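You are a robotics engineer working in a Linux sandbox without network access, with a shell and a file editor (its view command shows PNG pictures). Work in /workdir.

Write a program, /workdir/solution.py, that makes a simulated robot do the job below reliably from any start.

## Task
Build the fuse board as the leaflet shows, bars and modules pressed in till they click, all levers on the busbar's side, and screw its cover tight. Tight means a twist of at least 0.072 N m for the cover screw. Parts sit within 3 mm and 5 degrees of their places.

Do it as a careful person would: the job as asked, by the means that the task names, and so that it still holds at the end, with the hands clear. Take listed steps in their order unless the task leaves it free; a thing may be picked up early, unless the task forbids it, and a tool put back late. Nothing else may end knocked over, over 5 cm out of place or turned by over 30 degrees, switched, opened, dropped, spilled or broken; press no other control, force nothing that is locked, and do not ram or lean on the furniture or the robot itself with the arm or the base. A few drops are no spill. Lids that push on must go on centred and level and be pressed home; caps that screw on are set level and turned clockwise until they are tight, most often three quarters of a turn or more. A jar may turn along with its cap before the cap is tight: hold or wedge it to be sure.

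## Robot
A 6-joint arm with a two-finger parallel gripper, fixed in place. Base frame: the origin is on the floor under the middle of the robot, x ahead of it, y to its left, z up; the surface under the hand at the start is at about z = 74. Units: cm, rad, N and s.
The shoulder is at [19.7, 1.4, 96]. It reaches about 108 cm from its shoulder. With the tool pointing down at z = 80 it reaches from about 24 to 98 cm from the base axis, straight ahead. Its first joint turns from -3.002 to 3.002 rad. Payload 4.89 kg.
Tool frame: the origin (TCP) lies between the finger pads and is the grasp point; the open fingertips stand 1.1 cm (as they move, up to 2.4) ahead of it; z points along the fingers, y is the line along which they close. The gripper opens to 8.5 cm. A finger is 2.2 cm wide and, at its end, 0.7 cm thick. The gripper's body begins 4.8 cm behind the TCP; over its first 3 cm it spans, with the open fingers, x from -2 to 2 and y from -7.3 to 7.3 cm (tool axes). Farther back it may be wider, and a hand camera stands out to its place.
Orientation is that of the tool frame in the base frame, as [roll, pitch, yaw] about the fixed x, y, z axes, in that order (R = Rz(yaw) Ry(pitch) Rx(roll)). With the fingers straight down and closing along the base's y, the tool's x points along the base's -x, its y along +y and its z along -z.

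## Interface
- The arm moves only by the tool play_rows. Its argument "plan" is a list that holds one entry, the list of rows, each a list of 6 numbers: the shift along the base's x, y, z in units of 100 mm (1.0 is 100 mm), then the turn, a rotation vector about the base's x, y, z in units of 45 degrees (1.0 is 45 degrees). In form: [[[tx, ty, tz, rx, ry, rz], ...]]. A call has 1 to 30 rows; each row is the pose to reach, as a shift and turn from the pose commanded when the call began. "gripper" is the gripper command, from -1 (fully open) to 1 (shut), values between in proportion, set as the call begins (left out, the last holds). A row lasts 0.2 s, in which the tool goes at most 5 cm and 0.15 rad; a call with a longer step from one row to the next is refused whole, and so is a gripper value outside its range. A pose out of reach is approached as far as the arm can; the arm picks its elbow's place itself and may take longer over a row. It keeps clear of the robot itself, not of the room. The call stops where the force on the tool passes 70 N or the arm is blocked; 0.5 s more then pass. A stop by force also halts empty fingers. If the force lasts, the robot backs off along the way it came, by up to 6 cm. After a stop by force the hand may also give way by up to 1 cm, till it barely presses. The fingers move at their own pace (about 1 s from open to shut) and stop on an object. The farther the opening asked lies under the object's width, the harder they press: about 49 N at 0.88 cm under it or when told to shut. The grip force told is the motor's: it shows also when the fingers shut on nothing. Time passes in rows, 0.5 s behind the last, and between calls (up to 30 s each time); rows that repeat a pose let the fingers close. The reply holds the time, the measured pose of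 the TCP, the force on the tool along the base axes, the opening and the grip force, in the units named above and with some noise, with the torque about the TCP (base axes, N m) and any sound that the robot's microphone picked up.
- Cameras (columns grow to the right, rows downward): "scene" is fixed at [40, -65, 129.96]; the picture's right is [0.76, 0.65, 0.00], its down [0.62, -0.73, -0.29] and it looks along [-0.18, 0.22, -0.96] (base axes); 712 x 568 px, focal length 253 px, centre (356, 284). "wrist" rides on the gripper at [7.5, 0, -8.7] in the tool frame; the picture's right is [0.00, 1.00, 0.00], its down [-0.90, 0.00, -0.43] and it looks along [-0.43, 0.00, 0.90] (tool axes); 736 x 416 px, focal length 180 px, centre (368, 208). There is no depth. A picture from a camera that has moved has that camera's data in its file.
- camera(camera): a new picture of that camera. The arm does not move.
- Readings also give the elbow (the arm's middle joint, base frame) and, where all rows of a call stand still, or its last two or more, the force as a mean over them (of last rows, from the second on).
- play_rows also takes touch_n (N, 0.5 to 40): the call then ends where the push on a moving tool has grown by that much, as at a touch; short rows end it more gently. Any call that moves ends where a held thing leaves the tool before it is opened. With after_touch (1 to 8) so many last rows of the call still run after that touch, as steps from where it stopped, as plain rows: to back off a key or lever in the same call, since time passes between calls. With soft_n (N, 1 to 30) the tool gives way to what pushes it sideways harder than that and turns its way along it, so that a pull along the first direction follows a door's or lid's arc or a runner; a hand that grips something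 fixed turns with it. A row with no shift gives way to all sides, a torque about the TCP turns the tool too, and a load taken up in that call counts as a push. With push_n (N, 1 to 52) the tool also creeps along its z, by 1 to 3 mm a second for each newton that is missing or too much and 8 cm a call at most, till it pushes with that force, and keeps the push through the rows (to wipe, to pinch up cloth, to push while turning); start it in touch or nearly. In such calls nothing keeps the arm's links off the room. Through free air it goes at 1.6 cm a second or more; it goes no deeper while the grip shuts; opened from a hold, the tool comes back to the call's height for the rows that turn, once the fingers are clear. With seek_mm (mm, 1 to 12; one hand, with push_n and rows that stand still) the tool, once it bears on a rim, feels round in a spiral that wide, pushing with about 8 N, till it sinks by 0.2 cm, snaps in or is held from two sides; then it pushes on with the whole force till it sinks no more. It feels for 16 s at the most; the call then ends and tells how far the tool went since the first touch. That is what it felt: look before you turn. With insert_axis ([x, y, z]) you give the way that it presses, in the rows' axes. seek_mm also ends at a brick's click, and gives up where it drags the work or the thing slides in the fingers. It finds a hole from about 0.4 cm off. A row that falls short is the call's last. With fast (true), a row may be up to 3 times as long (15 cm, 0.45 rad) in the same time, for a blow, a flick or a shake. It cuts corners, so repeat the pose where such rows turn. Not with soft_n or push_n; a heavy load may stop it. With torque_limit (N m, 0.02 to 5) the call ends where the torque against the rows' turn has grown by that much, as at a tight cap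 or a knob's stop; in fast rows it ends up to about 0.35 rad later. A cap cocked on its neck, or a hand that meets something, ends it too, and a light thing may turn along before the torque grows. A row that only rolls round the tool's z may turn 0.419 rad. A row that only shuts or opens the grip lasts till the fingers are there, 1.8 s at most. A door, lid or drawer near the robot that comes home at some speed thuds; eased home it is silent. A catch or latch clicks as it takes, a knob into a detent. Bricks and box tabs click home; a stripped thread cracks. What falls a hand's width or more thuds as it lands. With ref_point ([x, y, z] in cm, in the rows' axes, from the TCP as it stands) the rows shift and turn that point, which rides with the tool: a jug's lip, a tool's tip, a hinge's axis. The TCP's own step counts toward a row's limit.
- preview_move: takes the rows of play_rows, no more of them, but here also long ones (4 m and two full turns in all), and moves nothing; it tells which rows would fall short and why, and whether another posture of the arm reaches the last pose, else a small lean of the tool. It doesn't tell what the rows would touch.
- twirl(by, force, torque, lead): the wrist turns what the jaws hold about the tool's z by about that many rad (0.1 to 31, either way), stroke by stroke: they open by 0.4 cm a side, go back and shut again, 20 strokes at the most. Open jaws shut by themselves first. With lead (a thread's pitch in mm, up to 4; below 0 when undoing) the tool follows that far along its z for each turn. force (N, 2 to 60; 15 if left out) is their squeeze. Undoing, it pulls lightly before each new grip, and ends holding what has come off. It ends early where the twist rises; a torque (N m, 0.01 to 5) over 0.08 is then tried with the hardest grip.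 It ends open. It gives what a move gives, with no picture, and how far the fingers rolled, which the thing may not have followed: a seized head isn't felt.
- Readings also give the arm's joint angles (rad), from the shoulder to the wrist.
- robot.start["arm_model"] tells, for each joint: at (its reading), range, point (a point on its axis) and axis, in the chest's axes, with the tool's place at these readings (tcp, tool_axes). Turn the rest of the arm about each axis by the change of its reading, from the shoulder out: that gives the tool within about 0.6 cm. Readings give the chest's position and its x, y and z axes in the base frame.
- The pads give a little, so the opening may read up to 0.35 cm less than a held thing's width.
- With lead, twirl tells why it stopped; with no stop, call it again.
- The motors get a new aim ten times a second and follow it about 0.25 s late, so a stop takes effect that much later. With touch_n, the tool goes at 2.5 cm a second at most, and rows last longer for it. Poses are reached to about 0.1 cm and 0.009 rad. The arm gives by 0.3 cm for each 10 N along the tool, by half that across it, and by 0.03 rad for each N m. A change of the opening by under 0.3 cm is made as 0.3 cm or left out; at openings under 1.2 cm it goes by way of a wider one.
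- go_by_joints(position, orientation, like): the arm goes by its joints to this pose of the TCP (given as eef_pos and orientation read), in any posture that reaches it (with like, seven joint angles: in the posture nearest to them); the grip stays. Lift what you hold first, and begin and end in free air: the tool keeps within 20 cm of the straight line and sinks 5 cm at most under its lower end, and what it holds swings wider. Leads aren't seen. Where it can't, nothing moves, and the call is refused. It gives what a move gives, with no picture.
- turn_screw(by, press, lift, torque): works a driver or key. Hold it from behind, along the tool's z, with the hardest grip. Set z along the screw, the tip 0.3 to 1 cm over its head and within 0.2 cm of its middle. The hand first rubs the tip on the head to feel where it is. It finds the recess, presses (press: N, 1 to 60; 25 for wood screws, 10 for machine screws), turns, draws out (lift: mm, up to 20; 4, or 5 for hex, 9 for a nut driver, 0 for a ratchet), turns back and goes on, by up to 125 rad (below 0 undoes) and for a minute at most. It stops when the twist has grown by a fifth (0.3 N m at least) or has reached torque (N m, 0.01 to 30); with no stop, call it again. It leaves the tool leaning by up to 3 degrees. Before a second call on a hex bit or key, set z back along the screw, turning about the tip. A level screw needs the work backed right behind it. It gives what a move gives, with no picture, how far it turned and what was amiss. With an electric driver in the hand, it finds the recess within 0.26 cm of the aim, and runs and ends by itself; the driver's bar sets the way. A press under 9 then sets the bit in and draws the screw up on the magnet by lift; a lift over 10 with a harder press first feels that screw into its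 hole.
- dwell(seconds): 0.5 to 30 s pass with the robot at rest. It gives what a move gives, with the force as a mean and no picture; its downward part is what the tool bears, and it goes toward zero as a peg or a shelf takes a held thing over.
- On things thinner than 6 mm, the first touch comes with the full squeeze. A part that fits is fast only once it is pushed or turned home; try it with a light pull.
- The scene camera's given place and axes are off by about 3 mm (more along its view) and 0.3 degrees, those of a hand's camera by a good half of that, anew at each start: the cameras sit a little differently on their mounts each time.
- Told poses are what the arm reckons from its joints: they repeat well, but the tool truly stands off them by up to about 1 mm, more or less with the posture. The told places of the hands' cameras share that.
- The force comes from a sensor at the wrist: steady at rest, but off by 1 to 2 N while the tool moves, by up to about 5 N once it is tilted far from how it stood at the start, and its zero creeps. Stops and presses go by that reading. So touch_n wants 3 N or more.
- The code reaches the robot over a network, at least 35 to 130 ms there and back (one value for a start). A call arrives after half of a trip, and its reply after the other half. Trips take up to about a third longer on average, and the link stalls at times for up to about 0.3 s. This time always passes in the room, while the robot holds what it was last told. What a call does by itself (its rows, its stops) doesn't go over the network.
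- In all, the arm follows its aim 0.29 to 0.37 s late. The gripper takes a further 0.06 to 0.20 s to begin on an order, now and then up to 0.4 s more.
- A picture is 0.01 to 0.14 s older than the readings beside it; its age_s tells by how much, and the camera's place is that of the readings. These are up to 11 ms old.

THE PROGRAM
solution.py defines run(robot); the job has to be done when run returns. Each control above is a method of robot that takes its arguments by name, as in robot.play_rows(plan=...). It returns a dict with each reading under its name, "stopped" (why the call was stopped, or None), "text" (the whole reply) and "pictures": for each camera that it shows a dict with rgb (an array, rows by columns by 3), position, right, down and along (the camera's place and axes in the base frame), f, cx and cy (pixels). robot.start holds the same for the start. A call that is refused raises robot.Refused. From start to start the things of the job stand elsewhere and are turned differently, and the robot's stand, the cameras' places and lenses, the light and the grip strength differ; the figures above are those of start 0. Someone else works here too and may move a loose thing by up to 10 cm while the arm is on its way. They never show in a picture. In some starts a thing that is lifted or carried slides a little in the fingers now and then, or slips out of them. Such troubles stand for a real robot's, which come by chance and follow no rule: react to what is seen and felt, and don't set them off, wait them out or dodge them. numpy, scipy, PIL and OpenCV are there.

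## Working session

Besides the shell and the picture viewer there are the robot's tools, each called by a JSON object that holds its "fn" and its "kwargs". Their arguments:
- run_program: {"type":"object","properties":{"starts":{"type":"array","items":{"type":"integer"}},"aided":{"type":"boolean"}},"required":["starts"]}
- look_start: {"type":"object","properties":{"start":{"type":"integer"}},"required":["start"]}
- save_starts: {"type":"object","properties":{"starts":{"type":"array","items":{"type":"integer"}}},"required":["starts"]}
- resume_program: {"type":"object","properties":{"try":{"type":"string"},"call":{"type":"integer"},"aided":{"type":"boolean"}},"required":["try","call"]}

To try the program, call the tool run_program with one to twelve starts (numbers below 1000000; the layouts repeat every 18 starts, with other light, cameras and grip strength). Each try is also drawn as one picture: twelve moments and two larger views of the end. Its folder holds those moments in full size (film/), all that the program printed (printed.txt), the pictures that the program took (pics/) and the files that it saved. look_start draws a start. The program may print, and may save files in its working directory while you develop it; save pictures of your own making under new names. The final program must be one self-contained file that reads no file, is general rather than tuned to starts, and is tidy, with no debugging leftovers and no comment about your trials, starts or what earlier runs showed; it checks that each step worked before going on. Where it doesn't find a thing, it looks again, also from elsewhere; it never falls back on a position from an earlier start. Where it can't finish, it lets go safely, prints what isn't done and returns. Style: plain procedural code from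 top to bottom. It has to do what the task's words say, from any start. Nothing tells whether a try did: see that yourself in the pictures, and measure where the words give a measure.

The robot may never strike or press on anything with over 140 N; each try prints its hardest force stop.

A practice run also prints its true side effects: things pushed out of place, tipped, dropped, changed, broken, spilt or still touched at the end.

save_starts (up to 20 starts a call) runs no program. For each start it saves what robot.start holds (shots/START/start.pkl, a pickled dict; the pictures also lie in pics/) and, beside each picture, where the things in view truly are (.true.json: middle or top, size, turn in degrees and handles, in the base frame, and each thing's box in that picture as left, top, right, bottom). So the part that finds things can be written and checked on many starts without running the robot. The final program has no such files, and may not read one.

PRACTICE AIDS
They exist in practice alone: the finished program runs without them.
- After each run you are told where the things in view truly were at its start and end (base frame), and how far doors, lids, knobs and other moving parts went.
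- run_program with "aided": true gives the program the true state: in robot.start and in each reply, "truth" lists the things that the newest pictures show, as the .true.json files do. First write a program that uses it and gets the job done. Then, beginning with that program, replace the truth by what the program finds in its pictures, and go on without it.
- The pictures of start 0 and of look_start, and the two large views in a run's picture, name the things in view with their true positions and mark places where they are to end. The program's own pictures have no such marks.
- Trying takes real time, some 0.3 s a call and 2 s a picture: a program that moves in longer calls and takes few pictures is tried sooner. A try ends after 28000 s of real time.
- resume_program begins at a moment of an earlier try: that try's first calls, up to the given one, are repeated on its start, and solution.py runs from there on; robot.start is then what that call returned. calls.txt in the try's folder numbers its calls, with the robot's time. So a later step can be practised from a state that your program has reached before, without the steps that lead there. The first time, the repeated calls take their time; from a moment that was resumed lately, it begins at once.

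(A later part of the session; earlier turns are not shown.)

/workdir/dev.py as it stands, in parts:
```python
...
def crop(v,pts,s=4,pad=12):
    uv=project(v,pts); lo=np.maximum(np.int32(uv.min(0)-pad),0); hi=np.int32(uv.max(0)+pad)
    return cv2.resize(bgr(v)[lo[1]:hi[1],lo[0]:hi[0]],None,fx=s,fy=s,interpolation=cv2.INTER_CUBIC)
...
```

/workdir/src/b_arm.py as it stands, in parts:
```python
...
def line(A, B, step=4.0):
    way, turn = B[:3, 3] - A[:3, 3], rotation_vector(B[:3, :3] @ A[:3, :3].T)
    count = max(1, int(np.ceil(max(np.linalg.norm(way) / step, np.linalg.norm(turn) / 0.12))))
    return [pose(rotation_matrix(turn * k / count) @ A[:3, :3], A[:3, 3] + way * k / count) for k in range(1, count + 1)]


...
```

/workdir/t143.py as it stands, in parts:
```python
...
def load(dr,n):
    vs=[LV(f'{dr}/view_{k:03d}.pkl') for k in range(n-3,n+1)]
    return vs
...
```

```bash
cd /workdir; sed -n 1840,2281p solution.py
```

```text
        if transfer.last:
            return transfer
        put(transfer.place, transfer.release)
    raise Trouble(f"the {thing.kind.name} could not be turned the right way")


# ---------------------------------------------------------------- fitting the parts

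def step_of(kind, place, turns, rim, clicks=True, beside=0.0):
    """A part's place in the case, the turns about it that are as good, and how much higher the part rests when it misses its seat.
    Down to the height beside, it keeps a little off its neighbour."""
    return Record(kind=kind, site=shift(*place), turns=turns, rim=rim, clicks=clicks, beside=beside)


EITHER_WAY = (0, 180)
COVER_TOP, SCREW_X = 7.7, 11.7
STEPS = [step_of(BUSBAR, (-1.8, -6.42, 3.25), EITHER_WAY, 0.45),
         step_of(NEUTRAL_BAR, (5.6, 6.6, 3.25), EITHER_WAY, 0.45),
         step_of(EARTH_BAR, (-5.6, 6.6, 3.25), EITHER_WAY, 0.45),
         *[step_of(ENTRY, (x, 9.865, 4.0), EITHER_WAY, 2.9, clicks=False) for x in (6, -6)],
         *[step_of(kind, (x, 0, 2.5), [0], 0.54, beside=1.2) for kind, x in (
             (MAIN_SWITCH, 8.12), (LEAKAGE_SWITCH, 4.53), (ORANGE_BREAKER, 1.85), (ORANGE_BREAKER, 0.05), (BLUE_BREAKER, -1.75),
             (BLUE_BREAKER, -3.55), (GREEN_BREAKER, -5.35), (GREEN_BREAKER, -7.15))],
         step_of(BLANK, (-9.0, 0, 2.5), EITHER_WAY, 0.54, beside=2.6),
         step_of(COVER, (0, 0, 6.6), [0], 0.6, clicks=False),
         *[step_of(SCREW, (x, 0, COVER_TOP + 1.0), range(0, 360, 15), 0.6, clicks=False) for x in (SCREW_X, -SCREW_X)]]
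TAPS = sorted(((0.13 * (i + j % 2 / 2), 0.11 * j) for i in range(-4, 4) for j in range(-3, 4)), key=lambda o: np.hypot(*o))[:31]


def along_case(T, x, y=0.0):
    return shift(*world.case.pose[:3, :2] @ (x, y)) @ T


def tap(T, newtons):
    """Takes the held thing over the tool pose T and lowers it till it touches. Gives the height reached."""
    settle(raised(T, arm.aim[2, 3] - T[2, 3]))
    feel(raised(T, -0.6), newtons, 0.05 if arm.held.kind is SCREW else 0.1)
    check_hold()
    return height_over(T)


def press(most, depth=0.8):
    """Grips hard and pushes down step by step, till it clicks or the force or the depth is reached, then eases off."""
    set_opening(0, 4)
    start, force = arm.at, arm.force[2]
    while arm.force[2] - force < most and height_over(start) > -depth and not clicked():
        if not play([raised(arm.aim, -0.2)] * 3):
            break
    glide(raised(arm.aim, max(0, height_over(arm.aim) - 0.05)), 0.3)


def clicked():
    return "snap" in arm.heard


def click_in(step, T):
    """Feels for the rim beside the seat, then for a spot where the part sinks under the rim, and presses it there."""
    newtons, start, presses = 9 if step.beside else 4, arm.aim, 0
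    for x in (0, -0.1, 0.1, -0.2, 0.2):
        rim = tap(along_case(T, x, 0.5), newtons)
        if rim < step.rim + 0.7:
            break
        glide(raised(arm.aim, start[2, 3] - arm.aim[2, 3]), 0.5)
    else:
        return False
    for dx, y in dict.fromkeys((dx * (not step.beside), y) for dx, y in TAPS):
        glide(raised(arm.aim, max(rim, step.rim) + 0.35 - height_over(T)), 0.5)
        height = tap(along_case(T, x + dx, y), newtons)
        if height < rim - 0.18:
            press(52)
            presses += 1
        if clicked() or presses == 3:
            break
        rim = max(rim, height) if height < step.rim + 0.3 else rim
    return clicked()


def slide_in(step, T):
    """Feels for a spot where the part sinks into its place, and makes sure that it is all the way down."""
    presses = 0
    if step.kind is not SCREW:
        set_opening(0, 4)
    for x, y in TAPS:
        if 0.12 < tap(along_case(T, x, y), 3 if step.kind is SCREW else 4) < step.rim and step.kind is not SCREW:
            press(15, height_over(T) + 0.6)
            presses += 1
        if height_over(T) < (-0.18 if step.kind is SCREW else 0.35):
            glide(raised(arm.aim, 0.05 * (step.kind is SCREW)))
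            return True
        if presses == 5:
            break
        glide(raised(arm.aim, max(0.3, step.rim - height_over(T))), 0.5)
    return False


def seat(step, T):
    """Lowers the held part towards the tool pose T and brings it home."""
    start = along_case(T, -0.25 * bool(step.beside))
    settle(raised(start, height_over(T)))
    if feel(raised(start, max(step.beside, step.rim + 1.0))):
        glide(raised(arm.aim, 0.4))
    if not (click_in if step.clicks else slide_in)(step, T):
        raise Trouble(f"the {step.kind.name} did not go into its place")


def cover_height(x, y):
    """Feels with the fingertips how high over the cover's model a spot of it is."""
    place = apply(world.case.pose, (x, y, COVER_TOP))
    T = tool_down(place + fingertip(NEARLY_SHUT) * UP, heading(arm.base - place))
    travel(raised(T, 2))
    settle(raised(T, 2))
    feel(raised(T, -0.4), 3, 0.08)
    height = height_over(T)
    glide(raised(T, 2), 0.5)
    glide(hover(arm.aim))
    return height


def head_height(step):
    """How far the screw at this step's hole stands up from the cover beside it."""
    set_opening(NEARLY_SHUT)
    return cover_height(step.site[0, 3], 0) - min(cover_height(step.site[0, 3], 6), 0.2)


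def take_out(step):
    """Pulls lightly at the screw by this step's hole, and lays it on the bench if it comes. Returns whether it did."""
    screw, opening = Record(kind=SCREW, pose=world.case.pose @ raised(step.site, -0.3)), 3.6 + world.whim
    place = world.case.pose @ shift(step.site[0, 3], 0, COVER_TOP)
    T = min((place @ tool_down(fingertip(opening) * UP, turn) for turn in EITHER_WAY), key=strain)
    pinch(screw, Record(tool=T, width=0.8, opening=opening))
    start = raised(arm.aim, fingertip(0.8) - fingertip(opening))
    glide(start)
    if feel(raised(start, 1.5), 4, 0.1):
        glide(start, 0.3)
        let_go(opening)
        return False
    world.things.append(screw)
    set_back()
    return True


def screw_stands(step):
    """Feels whether a screw stands in this step's hole. Till it is driven, it is no taller than one that has fallen over;
    so a loose one that was not felt to go in is taken out."""
    height, hole = head_height(step), apply(world.case.pose, step.site[:3, 3])
    if height < 0.17:
        return False
    for screw in [t for t in world.things if t.kind is SCREW and np.linalg.norm(middle_of(t) - hole) < 2]:
        forget(screw)
    return height < (1.05 if step in world.seated else 0.42) or not take_out(step)


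def sits_in(step, thing):
    """Whether a part lies in its seat already, as it may after a fall."""
    sites = [world.case.pose @ step.site @ spin(2, turn) for turn in step.turns]
    return any(distance(thing.pose, T) < 0.35 and degrees_between(thing.pose, T) < 5 for T in sites)


def carry_in(step, thing):
    """Fetches a part and brings it home in its seat."""
    case = world.case
    transfer = fetch(thing, [case.pose @ step.site @ spin(2, turn) for turn in step.turns], True)
    site = inverse(case.pose) @ transfer.place
    travel(hover(transfer.place @ inverse(arm.grip)))
    view = look()
    check_grip(view)
    if not refit(case, view):
        raise Trouble("the case is no longer where it was seen")
    seat(step, case.pose @ site @ inverse(arm.grip))
    let_go(transfer.release)


def press_in(thing, grasp):
    """Presses home a part that lies in its seat."""
    pinch(thing, grasp)
    press(52)
    if not clicked():
        raise Trouble(f"the {thing.kind.name} did not click")
    let_go(grasp.opening)


def install(step):
    """Puts a part into its place in the case."""
    case, thing = world.case, thing_of(step.kind)
    if world.whim:
        locate(case)
    if world.whim > 0.8 and not astray(thing):
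        world.gone.append(thing)
    if step.clicks and sits_in(step, thing) and np.isfinite((grasp := best_pinch(thing, obstacles(thing))).cost):
        press_in(thing, grasp)
    else:
        carry_in(step, thing)
    forget(thing)
    arm.heard = ""
    blocks = [(colour, bounds + step.site[:3, 3]) for colour, bounds in step.kind.blocks]
    case.kind = kind_of("case", case.kind.blocks + blocks, [UPRIGHT], CASE.grain)


def set_screw(step):
    """Stands a screw in its hole, which may take it out of the fingers. After a trouble, feels first whether one is there."""
    if world.whim:
        locate(world.case)
        if screw_stands(step):
            return
    screw = thing_of(SCREW)
    world.seated.discard(step)
    try:
        carry_in(step, screw)
        world.seated.add(step)
    except Trouble:
        if arm.held is not screw or still_held() or distance(arm.at @ arm.grip, world.case.pose @ step.site) > 0.7:
            raise
        let_go(1.4)
    if not screw_stands(step):
        world.gone += [screw] * (screw in world.things)
        raise Trouble("the screw does not stand in its hole")


# ---------------------------------------------------------------- driving the screws

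TIGHT = 0.072
STANDS = [shift(0, y, COVER_TOP) @ spin(2, turn) for y in (6.8, -6.8) for turn in (0, 180)]


def driver_pivot():
    """The point between the pads that the held screwdriver's axis passes through, in the tool frame."""
    return np.array([0, 0, fingertip(arm.width) - 0.9])


def hold_driver(tip):
    """Notes that the held screwdriver's tip is at a place in the tool frame."""
    back = unit(driver_pivot() - tip)
    x = unit(np.cross(arm.grip[:3, 1], back))
    hold(arm.held, pose(np.column_stack([x, np.cross(back, x), back]), tip))


def driver_length():
    """How far from its tip the screwdriver is held."""
    return np.linalg.norm(driver_pivot() - arm.grip[:3, 3])


def driver_lean():
    return np.degrees(np.arctan2(-arm.grip[0, 2], -arm.grip[2, 2]))


def over_cover(x, y):
    """The tool pose that stands the screwdriver upright on a spot of the cover, with the camera on the robot's side."""
    tip = apply(world.case.pose, (x, y, COVER_TOP))
    turn = tool_down(tip, heading(arm.base - tip))[:3, :3]
    turn = Rotation.align_vectors(UP, turn @ arm.grip[:3, 2])[0].as_matrix() @ turn
    return pose(turn, tip - turn @ arm.grip[:3, 3])


def tilts_at(stand):
    """Three poses of the screwdriver with its tip on a spot of the cover, tilted to the robot and to either side."""
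    P = world.case.pose @ stand
    sides = heading(arm.base - P[:3, 3]) - heading(P[:3, 0]) + np.array([100, 0, -100])
    return np.array([P @ spin(2, side) @ spin(1, 15) @ spin(2, -side) for side in sides])


def stand_on_cover(T):
    """Lowers the screwdriver towards the tool pose T till its tip meets the cover."""
    settle(raised(T, 2.7))
    if not feel(raised(T, -2.5), 3, 0.1):
        raise Trouble("the screwdriver did not meet the cover")
    check_hold()


def find_tip(stand):
    """Touches the cover with the screwdriver tilted three ways, which tells where its tip is.
    It may slide in the fingers, so this goes on till a touch repeats."""
    rows = []
    for P in np.tile(tilts_at(stand), (3, 1, 1)):
        stand_on_cover(P @ inverse(arm.grip))
        rows.append(arm.at[2] - (0, 0, 0, P[2, 3]))
        glide(raised(arm.aim, 2.5), 0.5)
        if len(rows) > 3:
            tip = np.linalg.solve(np.array(rows)[-3:, :3], -np.array(rows)[-3:, 3])
            if abs(rows[-4] @ (*tip, 1)) < 0.08:
                break
    hold_driver(tip)


def swivel():
    """Lets the screwdriver turn between the loosened fingers, its tip on the cover, till it is in line with the tool."""
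    grasps = [shift(z=21) @ spin(1, -angle) @ pose(FLIP) for angle in (0, DRIVER_LEAN)]
    stand = min(STANDS, key=lambda S: strain(tilts_at(S)[:, None] @ grasps).sum())
    travel(hover(world.case.pose @ stand @ inverse(arm.grip)))
    if not refit_case([look()]):
        raise Trouble("the case is no longer where it was seen")
    glide(hover(world.case.pose @ stand @ inverse(arm.grip)))
    for _ in range(4):
        find_tip(stand)
        if driver_length() > DRIVER_GRIP + 0.7 + 0.2 * world.whim:
            raise Trouble("the screwdriver is sliding out of the fingers")
        turn, pivot = driver_lean(), pose(place=driver_pivot())
        if abs(turn) < 1.2:
            break
        stand_on_cover(world.case.pose @ stand @ inverse(arm.grip))
        tip = apply(arm.at, arm.grip[:3, 3])
        set_opening(arm.opening - 0.28, 3)
        glide(raised(arm.aim, -0.55), 0.3)
        start = arm.aim
        play([start @ pivot @ spin(1, a) @ inverse(pivot) for a in np.linspace(0, turn, 3 + int(abs(turn) / 2))])
        set_opening(0, 3)
        hold_driver(apply(inverse(arm.at), tip))
        glide(raised(arm.aim, 2.5), 0.5)


def lay_driver():
    """Lowers the screwdriver over its place with the tool as it stood for the pick: the tip lands first, and the handle turns between the pads."""
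    grip = arm.back.grip @ shift(z=DRIVER_GRIP - driver_length())
    T = arm.back.place @ inverse(grip)
    travel(drawn_in(hover(T)))
    if feel(raised(T, 0.2), 6, 0.3):
        set_opening(arm.opening - 0.28, 3)
        feel(raised(T, 0.2), 15, 0.3)
    hold(arm.held, grip)
    lower(arm.back.place, arm.back.release, anyway=True)


def drive(step):
    """Turns one screw till it is tight, with its head down on the cover. Where the tip finds no hold, takes aim anew."""
    x = step.site[0, 3]
    for miss in TAPS[:5]:
        swivel()
        T, height = along_case(over_cover(x, 0), *miss), 0.45
        aside, way = over_cover(x / 2, 6), [raised(over_cover(x, 6), 2.5), raised(T, 2.5)]
        travel(raised(aside, 2.5))
        for corner in way:
            glide(corner, 1.0)
        for _ in range(12):
            settle(raised(T, height + 0.95))
            note(arm.robot.turn_screw(by=60, press=10, lift=4, torque=3 * TIGHT))
            arm.aim, height = arm.at, height_over(T)
            reason, idle = arm.reply["stopped"], arm.reply["turned"] < 0.5
            check_hold()
            glide(raised(arm.aim, 0.95), 0.5)
            if reason or idle or height < -0.35:
                break
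        for corner in way[::-1]:
            glide(corner, 1.0)
        stand_on_cover(aside)
        heights = height, height - height_over(aside)
        hold_driver(apply(arm.grip, -height_over(aside) * UP))
        glide(raised(arm.aim, 2.5), 0.5)
        if max(heights) < -0.3:
            world.seated.discard(step)
            raise Trouble("the screwdriver found no screw in the hole")
        if "twist" in str(reason) and min(heights) < 0.35:
            return
    raise Trouble("a screw did not get tight")


def tighten(loose):
    """Takes the screwdriver up, turns it in line with the tool, and drives home the screws that the list names."""
    locate(world.case)
    for _ in range(5):
        if astray(driver := thing_of(DRIVER)):
            rescue(driver)
            locate(driver)
    for step in loose if world.whim else []:
        set_screw(step)
    if loose:
        fetch(thing_of(DRIVER), [raised(world.case.pose @ stand, 3) for stand in STANDS], True)
        while loose:
            drive(loose[0])
            del loose[0]
        set_back()
        locate(world.case)
    loose += [step for step in STEPS[-2:] if not 0.17 < head_height(step) < 0.47]
    if loose:
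        raise Trouble("a screw's head is not down on the cover")


def put_back():
    """Brings the screwdriver to where it lay at first."""
    driver = thing_of(DRIVER)
    locate(driver)
    for _ in range(3):
        if np.linalg.norm(middle_of(driver) - apply(world.home, DRIVER.middle)) < 2.5 and degrees_between(driver.pose, world.home) < 15:
            return
        transfer = fetch(driver, [world.home], False)
        put(transfer.place, transfer.release)
        locate(driver)
    raise Trouble("the screwdriver does not stay in its place")


# ---------------------------------------------------------------- the whole job

ATTEMPTS, SEARCHES = 10, 4


def begin(robot):
    arm.robot, arm.heard, arm.barred = robot, "", []
    hold(None, None)
    list_grasps()
    arm.base = np.array(robot.start["chest position"]) + 6 * np.array(robot.start["chest axes"][0])
    note(robot.start)
    arm.aim = arm.at
    world.bench, world.headroom, world.things, world.gone, world.album, world.home = 74.0, 20.0, [], [], [], None
    world.whim, world.dice, world.screw_shift, world.bumps, world.seated = 0.0, np.random.default_rng(0), 0.08, [], set()
    world.mount = {"wrist": np.eye(4), "scene": np.eye(4)}
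    world.tints = {"wrist": [], "scene": []}
    world.views = [view_of(camera, picture) for camera, picture in robot.start["pictures"].items()]
    swing = np.degrees(-1.5 - joints_for(arm.at)[0])
    if swing > 0:
        play([swung(arm.aim, arm.base, a) for a in np.linspace(0, swing, int(swing / 3) + 2)[1:]])


def persist(job, *details):
    """Does a job, trying again in a slightly different way after each trouble. Returns whether it got done."""
    world.misses, vain_searches = [], 0
    for attempt in range(ATTEMPTS + 1):
        world.whim = min(0.3 * attempt, 2)
        try:
            if attempt:
                recover()
            if attempt == ATTEMPTS or vain_searches == SEARCHES:
                break
            job(*details)
            return True
        except Trouble as trouble:
            print(f"Trouble: {trouble}.")
            vain_searches += "not found" in str(trouble)
    return False


def run(robot):
    begin(robot)
    jobs = [("finding the parts", survey)]
    for step in STEPS:
        name = f"fitting the {step.kind.name}"
        jobs += [(name, picture_case), (name, set_screw if step.kind is SCREW else install, step)]
    name = "tightening the screws"
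    jobs += [(name, picture_case), (name, tighten, STEPS[-2:]), ("putting the screwdriver back", put_back)]
    while jobs and persist(*jobs[0][1:]):
        del jobs[0]
    if jobs:
        print("Not done: " + ", ".join(dict.fromkeys(name for name, *_ in jobs)) + ".")
    else:
        print("The fuse board is built, its cover is screwed tight, and the screwdriver is back in its place.")
```

```bash
cd /workdir; for s in 190 191 192 193 194 195 196 197 198 199; do echo "$s: $(ls runs/060_start$s/pics | grep png | sort -n | tail -6 | tr '\n' ' ') | $(ls runs/060_start$s/pics | grep -c png) | $(tail -1 runs/060_start$s/calls.txt) | ts $(grep -c turn_screw runs/060_start$s/calls.txt)"; done
```

```text
190: 1299_wrist.png 1324_wrist.png 1327_wrist.png 1330_wrist.png 1340_wrist.png 1351_wrist.png  | 193 | 1281 3154.9 s camera | ts 6
191: 1491_wrist.png 1515_wrist.png 1517_wrist.png 1520_wrist.png 1530_wrist.png 1540_wrist.png  | 230 | 1468 3614.6 s camera | ts 6
192: 1186_wrist.png 1198_wrist.png 1252_wrist.png 1285_wrist.png 1335_wrist.png 1361_wrist.png  | 197 | 1291 3304.4 s camera | ts 7
193: 1301_wrist.png 1325_wrist.png 1327_wrist.png 1330_wrist.png 1340_wrist.png 1350_wrist.png  | 197 | 1278 3356.9 s camera | ts 7
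194: 1227_wrist.png 1256_wrist.png 1258_wrist.png 1261_wrist.png 1271_wrist.png 1281_wrist.png  | 188 | 1212 2978.5 s camera | ts 6
195: 2166_wrist.png 2192_wrist.png 2194_wrist.png 2198_wrist.png 2207_wrist.png 2217_wrist.png  | 293 | 2137 5773.5 s camera | ts 12
196: 1166_wrist.png 1169_wrist.png 1179_wrist.png 1240_wrist.png 1291_wrist.png 1316_wrist.png  | 197 | 1246 3234.0 s camera | ts 7
197: 1664_wrist.png 1695_wrist.png 1698_wrist.png 1707_wrist.png 1776_wrist.png 1803_wrist.png  | 260 | 1727 4398.7 s camera | ts 8
198: 1213_wrist.png 1240_wrist.png 1242_wrist.png 1245_wrist.png 1255_wrist.png 1265_wrist.png  | 185 | 1195 3001.3 s camera | ts 6
199: 1467_wrist.png 1493_wrist.png 1495_wrist.png 1498_wrist.png 1508_wrist.png 1518_wrist.png  | 211 | 1446 3687.4 s camera | ts 9
```

```bash
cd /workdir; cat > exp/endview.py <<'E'
import sys,glob,os,json,numpy as np
from PIL import Image,ImageDraw
run=sys.argv[1]; starts=sys.argv[2:]
tiles=[]
for s in starts:
    fs=sorted(glob.glob(f'runs/{run}_start{s}/pics/*_wrist.png'),key=lambda f:int(os.path.basename(f).split('_')[0]))[-6:]
    row=[]
    for f in fs:
        im=Image.open(f).convert('RGB').resize((245,139)); ImageDraw.Draw(im).text((2,2),s+':'+os.path.basename(f)[:-10],fill='red'); row.append(np.array(im))
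    tiles.append(np.hstack(row))
Image.fromarray(np.vstack(tiles)).save('v/a.png')
E
python exp/endview.py 060 190 191 192 193 194; cat runs/060_start193/pics/1325_wrist.json
```

```text
{"position": [59.85, -31.14, 100.69], "right": [0.4965, 0.868, 0.0011], "down": [0.7828, -0.4484, 0.4315], "along": [0.3751, -0.2135, -0.9022], "f": 179.8, "cx": 368.0, "cy": 208.0, "age_s": 0.088}
```

View /workdir/v/a.png

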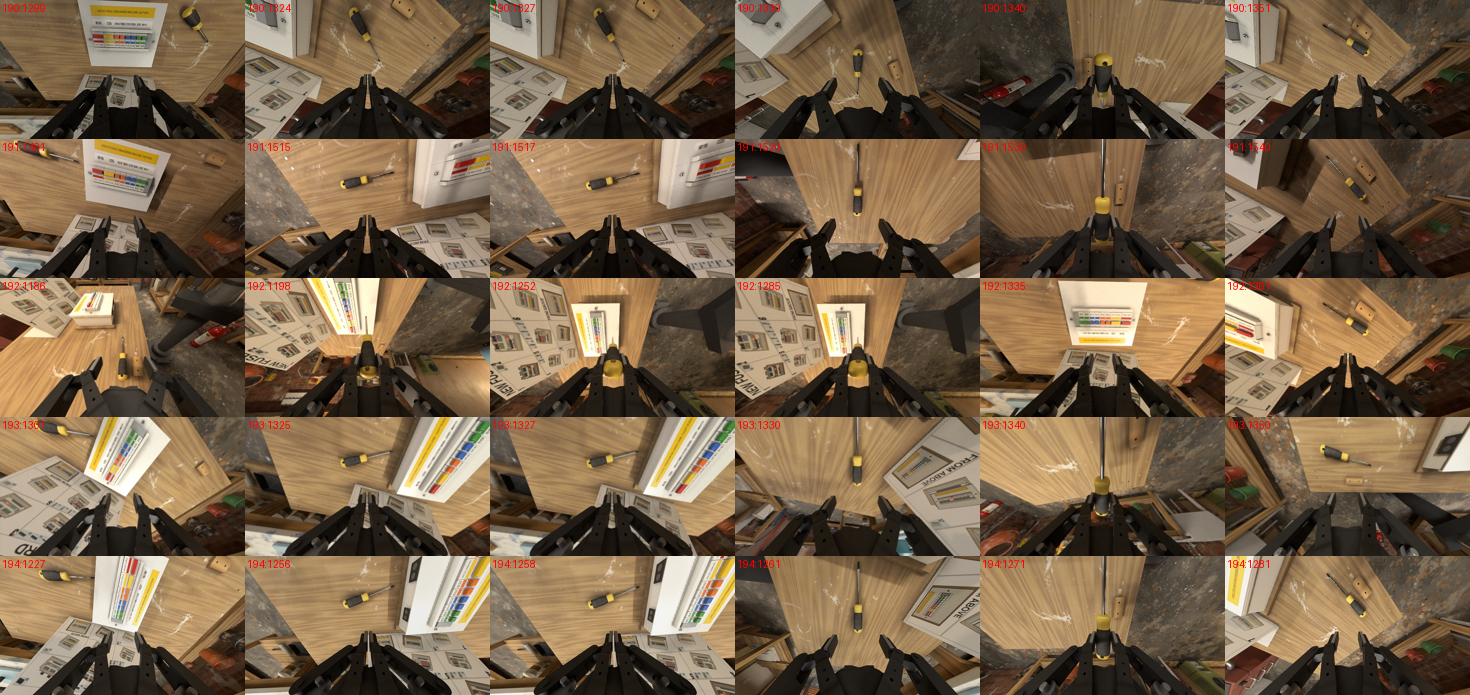

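```bash
cd /workdir; cat > exp/endcover.py <<'E'
import sys,glob,os,json,numpy as np,cv2
from PIL import Image,ImageDraw
run=sys.argv[1]; starts=sys.argv[2:]
tiles=[]
for s in starts:
    d=f'runs/{run}_start{s}'
    calls=[l.split() for l in open(d+'/calls.txt') if l[0].isdigit() or l.strip()[0].isdigit()]
    cams=[i for i,c in enumerate(calls) if c[-1]=='camera']
    last=max(i for i,c in enumerate(calls) if c[-1]=='turn_screw')
    after=len([i for i in cams if i>last])
    fs=sorted(glob.glob(d+'/pics/*_wrist.png'),key=lambda f:int(os.path.basename(f).split('_')[0]))[-after:]
    best=None
    for f in fs:
        im=np.array(Image.open(f).convert('RGB')); hsv=cv2.cvtColor(im,cv2.COLOR_RGB2HSV)
        m=((hsv[...,0]>100)&(hsv[...,0]<120)&(hsv[...,1]>110)&(hsv[...,2]>70))
        m=cv2.morphologyEx(m.astype('uint8'),cv2.MORPH_OPEN,np.ones((2,2)))
        if m.sum()<8: continue
        ys,xs=np.nonzero(m); c=np.median(xs),np.median(ys)
        sc=-abs(c[0]-368)
        if best is None or sc>best[0]: best=(sc,f,c,im)
    sc,f,c,im=best
    x0=int(np.clip(c[0]-150,0,736-300)); y0=int(np.clip(c[1]-120,0,416-240))
    t=Image.fromarray(im[y0:y0+240,x0:x0+300]); ImageDraw.Draw(t).text((2,2),s+':'+os.path.basename(f)[:-10],fill='red'); tiles.append(np.array(t))
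while len(tiles)%5: tiles.append(tiles[0]*0)
Image.fromarray(np.vstack([np.hstack(tiles[i:i+5]) for i in range(0,len(tiles),5)])).save('v/a.png')
E
python exp/endcover.py 060 190 191 192 193 194 195 196 197 198 199
```

```text
(no output)
```

View /workdir/v/a.png

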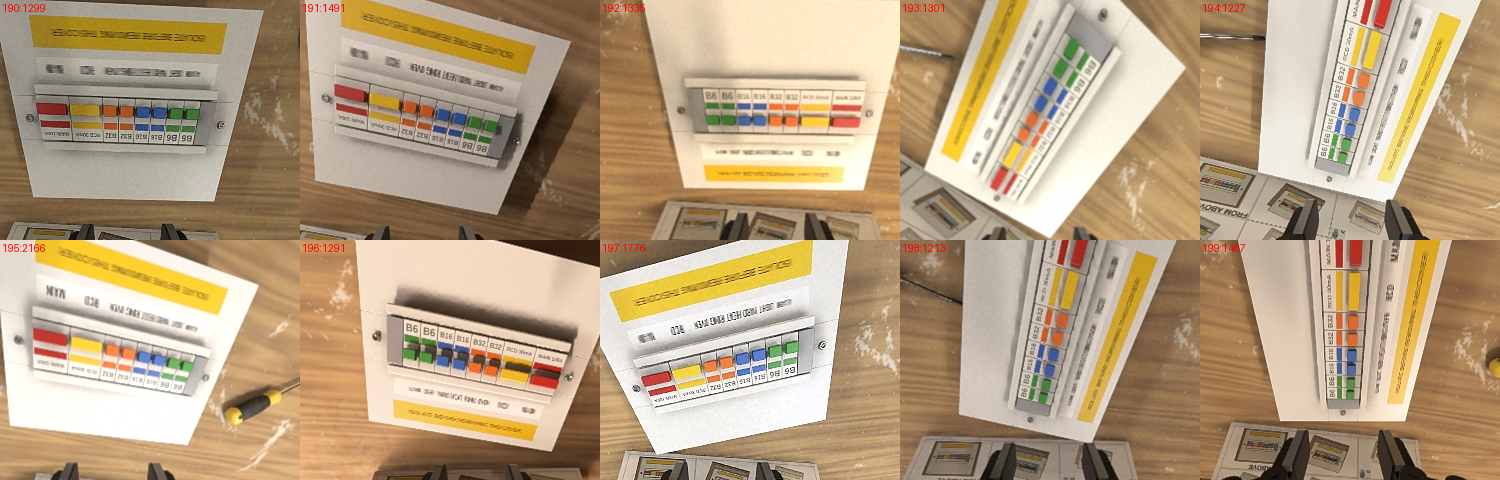

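```bash
cd /workdir; python - <<'E'
from PIL import Image
import numpy as np
t=[np.array(Image.open(f'runs/060_start{s}/pics/{n}_wrist.png').convert('RGB'))[0:260,200:560] for s,n in ((194,1227),(198,1213),(199,1467))]
Image.fromarray(np.hstack(t)).save('v/a.png')
E
python - <<'E'
import glob,pickle,re,sys,numpy as np
sys.path.insert(0,'/workdir')
print(open('/workdir/starts.txt').read()[:600])
print(sorted(glob.glob('/workdir/runs/055_start172/*'))[:12])
E
```

```text
=== start 0 [24.64, -51.23, 99.78] [3.14, 0.0, 3.142] scene [ 40.   -65.   129.96] [-0.1844  0.2178 -0.9584] 253.4 (568, 712, 3) wrist f 179.8 (416, 736, 3) [0.0, 0.01, 95.99]
   fuse board case [63.1, -48.6, 77.7] [30.0, 22.4, 7.4] 126.0 0 
   cable entry [54.0, -28.2, 75.7] [4.6, 1.4, 3.4] -23.0 0 
   cable entry [68.0, -10.4, 75.7] [4.6, 1.4, 3.4] 38.0 0 
   fuse board cover [85.8, -29.3, 75.3] [26.8, 20.8, 2.6] -132.0 0 
   earth bar [20.3, -69.7, 74.6] [8.0, 1.2, 2.5] 73.0 90 
   neutral bar [14.8, -64.8, 74.6] [8.0, 1.2, 2.5] 39.0 90 
   busbar [45.0, -35.2, 75.3] [15.0, 1.2, 2.6] -138.0
['/workdir/runs/055_start172/calls.txt', '/workdir/runs/055_start172/film', '/workdir/runs/055_start172/film.png', '/workdir/runs/055_start172/log.txt', '/workdir/runs/055_start172/pics', '/workdir/runs/055_start172/printed.txt', '/workdir/runs/055_start172/solution.py', '/workdir/runs/055_start172/state_0038.pkl', '/workdir/runs/055_start172/state_0105.pkl', '/workdir/runs/055_start172/state_0216.pkl', '/workdir/runs/055_start172/state_0302.pkl', '/workdir/runs/055_start172/state_0339.pkl']
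```

View /workdir/v/a.png

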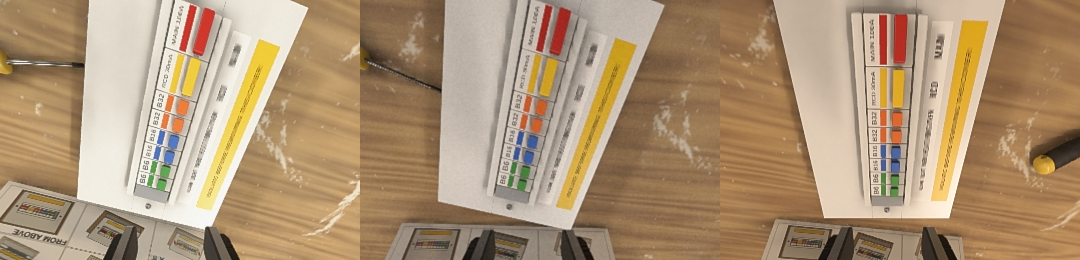

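{"fn": "save_starts", "kwargs": {"starts": [190,191,192,193,194,195,196,197,198,199]}}

```text
shots/190: start.pkl, pics/000_scene.true.json, pics/000_wrist.true.json
shots/191: start.pkl, pics/000_scene.true.json, pics/000_wrist.true.json
shots/192: start.pkl, pics/000_scene.true.json, pics/000_wrist.true.json
shots/193: start.pkl, pics/000_scene.true.json, pics/000_wrist.true.json
shots/194: start.pkl, pics/000_scene.true.json, pics/000_wrist.true.json
shots/195: start.pkl, pics/000_scene.true.json, pics/000_wrist.true.json
shots/196: start.pkl, pics/000_scene.true.json, pics/000_wrist.true.json
shots/197: start.pkl, pics/000_scene.true.json, pics/000_wrist.true.json
shots/198: start.pkl, pics/000_scene.true.json, pics/000_wrist.true.json
shots/199: start.pkl, pics/000_scene.true.json, pics/000_wrist.true.json
```

```bash
cd /workdir; python - <<'E'
import json,glob
for s in range(190,200):
    for f in sorted(glob.glob(f'shots/{s}/pics/*.true.json')):
        d=json.load(open(f))
        d=d if isinstance(d,list) else d.get('things',d)
        for t in d:
            if 'driver' in json.dumps(t): print(s,f[-22:],{k:v for k,v in t.items() if k not in('box',)})
E
python - <<'E'
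from PIL import Image,ImageDraw
import numpy as np,glob,os
rows=[]
for s in (194,198,199):
    fs=sorted(glob.glob(f'/workdir/runs/060_start{s}/pics/*_wrist.png'),key=lambda f:int(os.path.basename(f).split('_')[0]))
    r=[]
    for f in (fs[-7],fs[-5],fs[-3],fs[-1]):
        im=Image.open(f).convert('RGB').resize((368,208)); ImageDraw.Draw(im).text((2,2),f'{s}:'+os.path.basename(f),fill='red'); r.append(np.array(im))
    rows.append(np.hstack(r))
Image.fromarray(np.vstack(rows)).save('/workdir/v/a.png')
E
```

```text
(no output)
```

View /workdir/v/a.png

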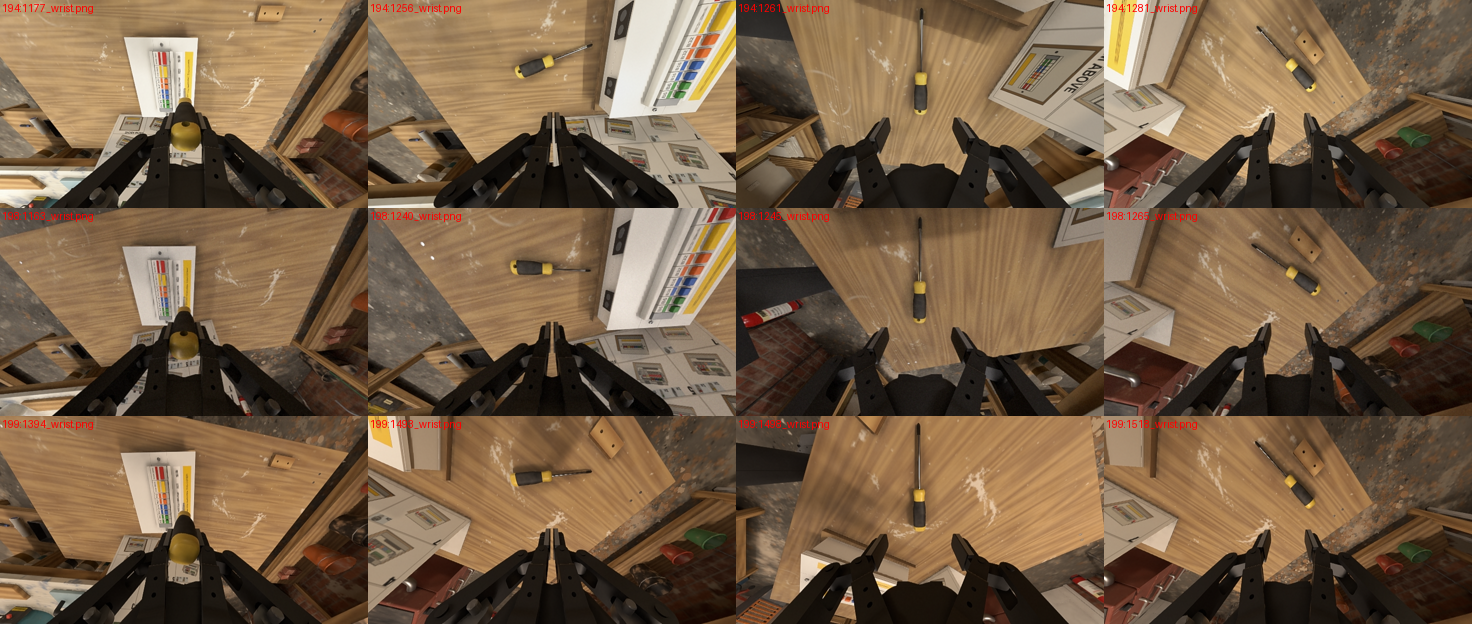

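```bash
cd /workdir; python - <<'E'
from PIL import Image,ImageDraw
import numpy as np,glob,os,json
ends={190:(76.4,-16.0,-132),191:(79.9,-6.3,-140),192:(75.0,-17.4,-135),193:(93.7,24.4,-150),194:(76.9,-1.1,-136),195:(76.9,-1.1,-136),196:(69.1,-9.6,-133),197:(67.6,-15.9,-140),198:(82.2,-11.2,-130),199:(78.3,-1.5,-133)}
def proj(c,p):
    d=np.array(p)-c['position']; z=d@c['along']
    return np.array([c['cx']+c['f']*(d@c['right'])/z,c['cy']+c['f']*(d@c['down'])/z]),z
tiles=[]
for s,(x,y,a) in ends.items():
    fs=sorted(glob.glob(f'runs/060_start{s}/pics/*_wrist.png'),key=lambda f:int(os.path.basename(f).split('_')[0]))[:22]
    best=None
    for f in fs:
        c=json.load(open(f[:-3]+'json')); u,z=proj(c,(x,y,75.5))
        if z>5 and 100<u[0]<636 and 50<u[1]<200 and (best is None or z<best[0]): best=z,f,c,u
    if best is None: print(s,'none'); tiles.append(np.zeros((200,200,3),'uint8')); continue
    z,f,c,u=best; im=Image.open(f).convert('RGB'); d=ImageDraw.Draw(im)
    ring=[tuple(proj(c,(x+5*np.cos(t),y+5*np.sin(t),75.5))[0]) for t in np.linspace(0,2*np.pi,30)]
    d.line(ring,fill='cyan'); e=np.array([np.cos(np.radians(a)),np.sin(np.radians(a)),0])*10.3
    d.line([tuple(proj(c,np.array((x,y,75.5))+k*e)[0]) for k in(-1,1)],fill='red')
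    r=int(180*14/z); t=im.crop((u[0]-r,u[1]-r,u[0]+r,u[1]+r)).resize((200,200)); ImageDraw.Draw(t).text((2,2),f'{s}:'+os.path.basename(f)[:-10],fill='red'); tiles.append(np.array(t))
top=np.vstack([np.hstack(tiles[:5]),np.hstack(tiles[5:])])
z=[np.array(Image.open(f'runs/060_start{s}/pics/{n}_wrist.png').convert('RGB').crop((270,60,380,150)).resize((333,270),Image.BICUBIC)) for s,n in((194,1177),(198,1163),(199,1394))]
z=np.hstack(z); z=np.hstack([z,np.zeros((270,1,3),'uint8')])
Image.fromarray(np.vstack([top,z])).save('v/a.png')
E
```

```text
(no output)
```

View /workdir/v/a.png

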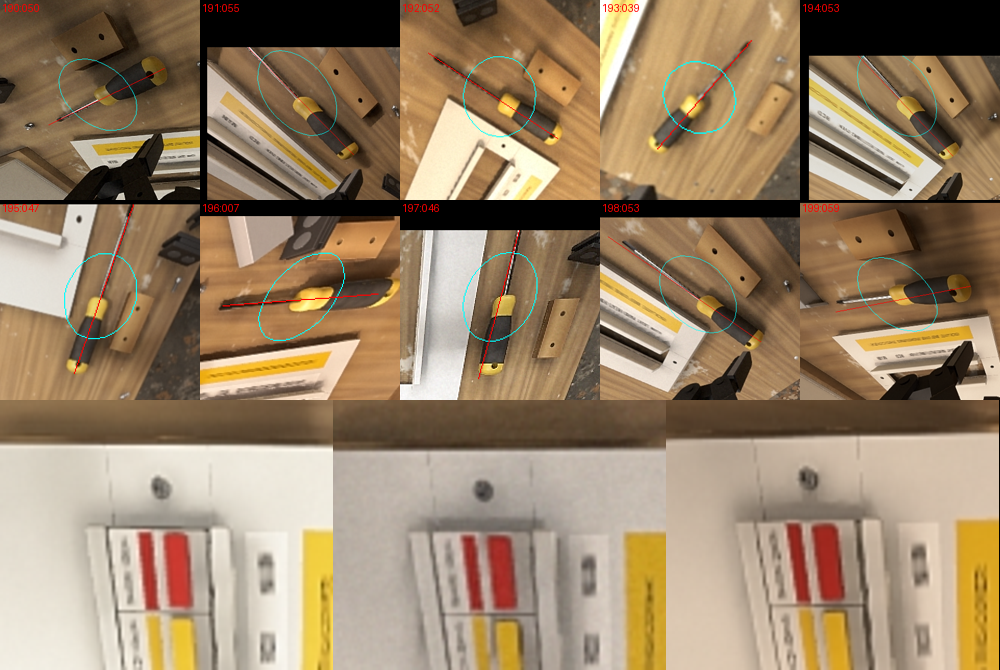

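```bash
cd /workdir; cmp solution.py runs/060_start199/solution.py && echo same; cp solution.py bak/solution_060.py; df -h . | tail -1
```

```text
same
/dev/vda        252G   14G   68G  17% /
```

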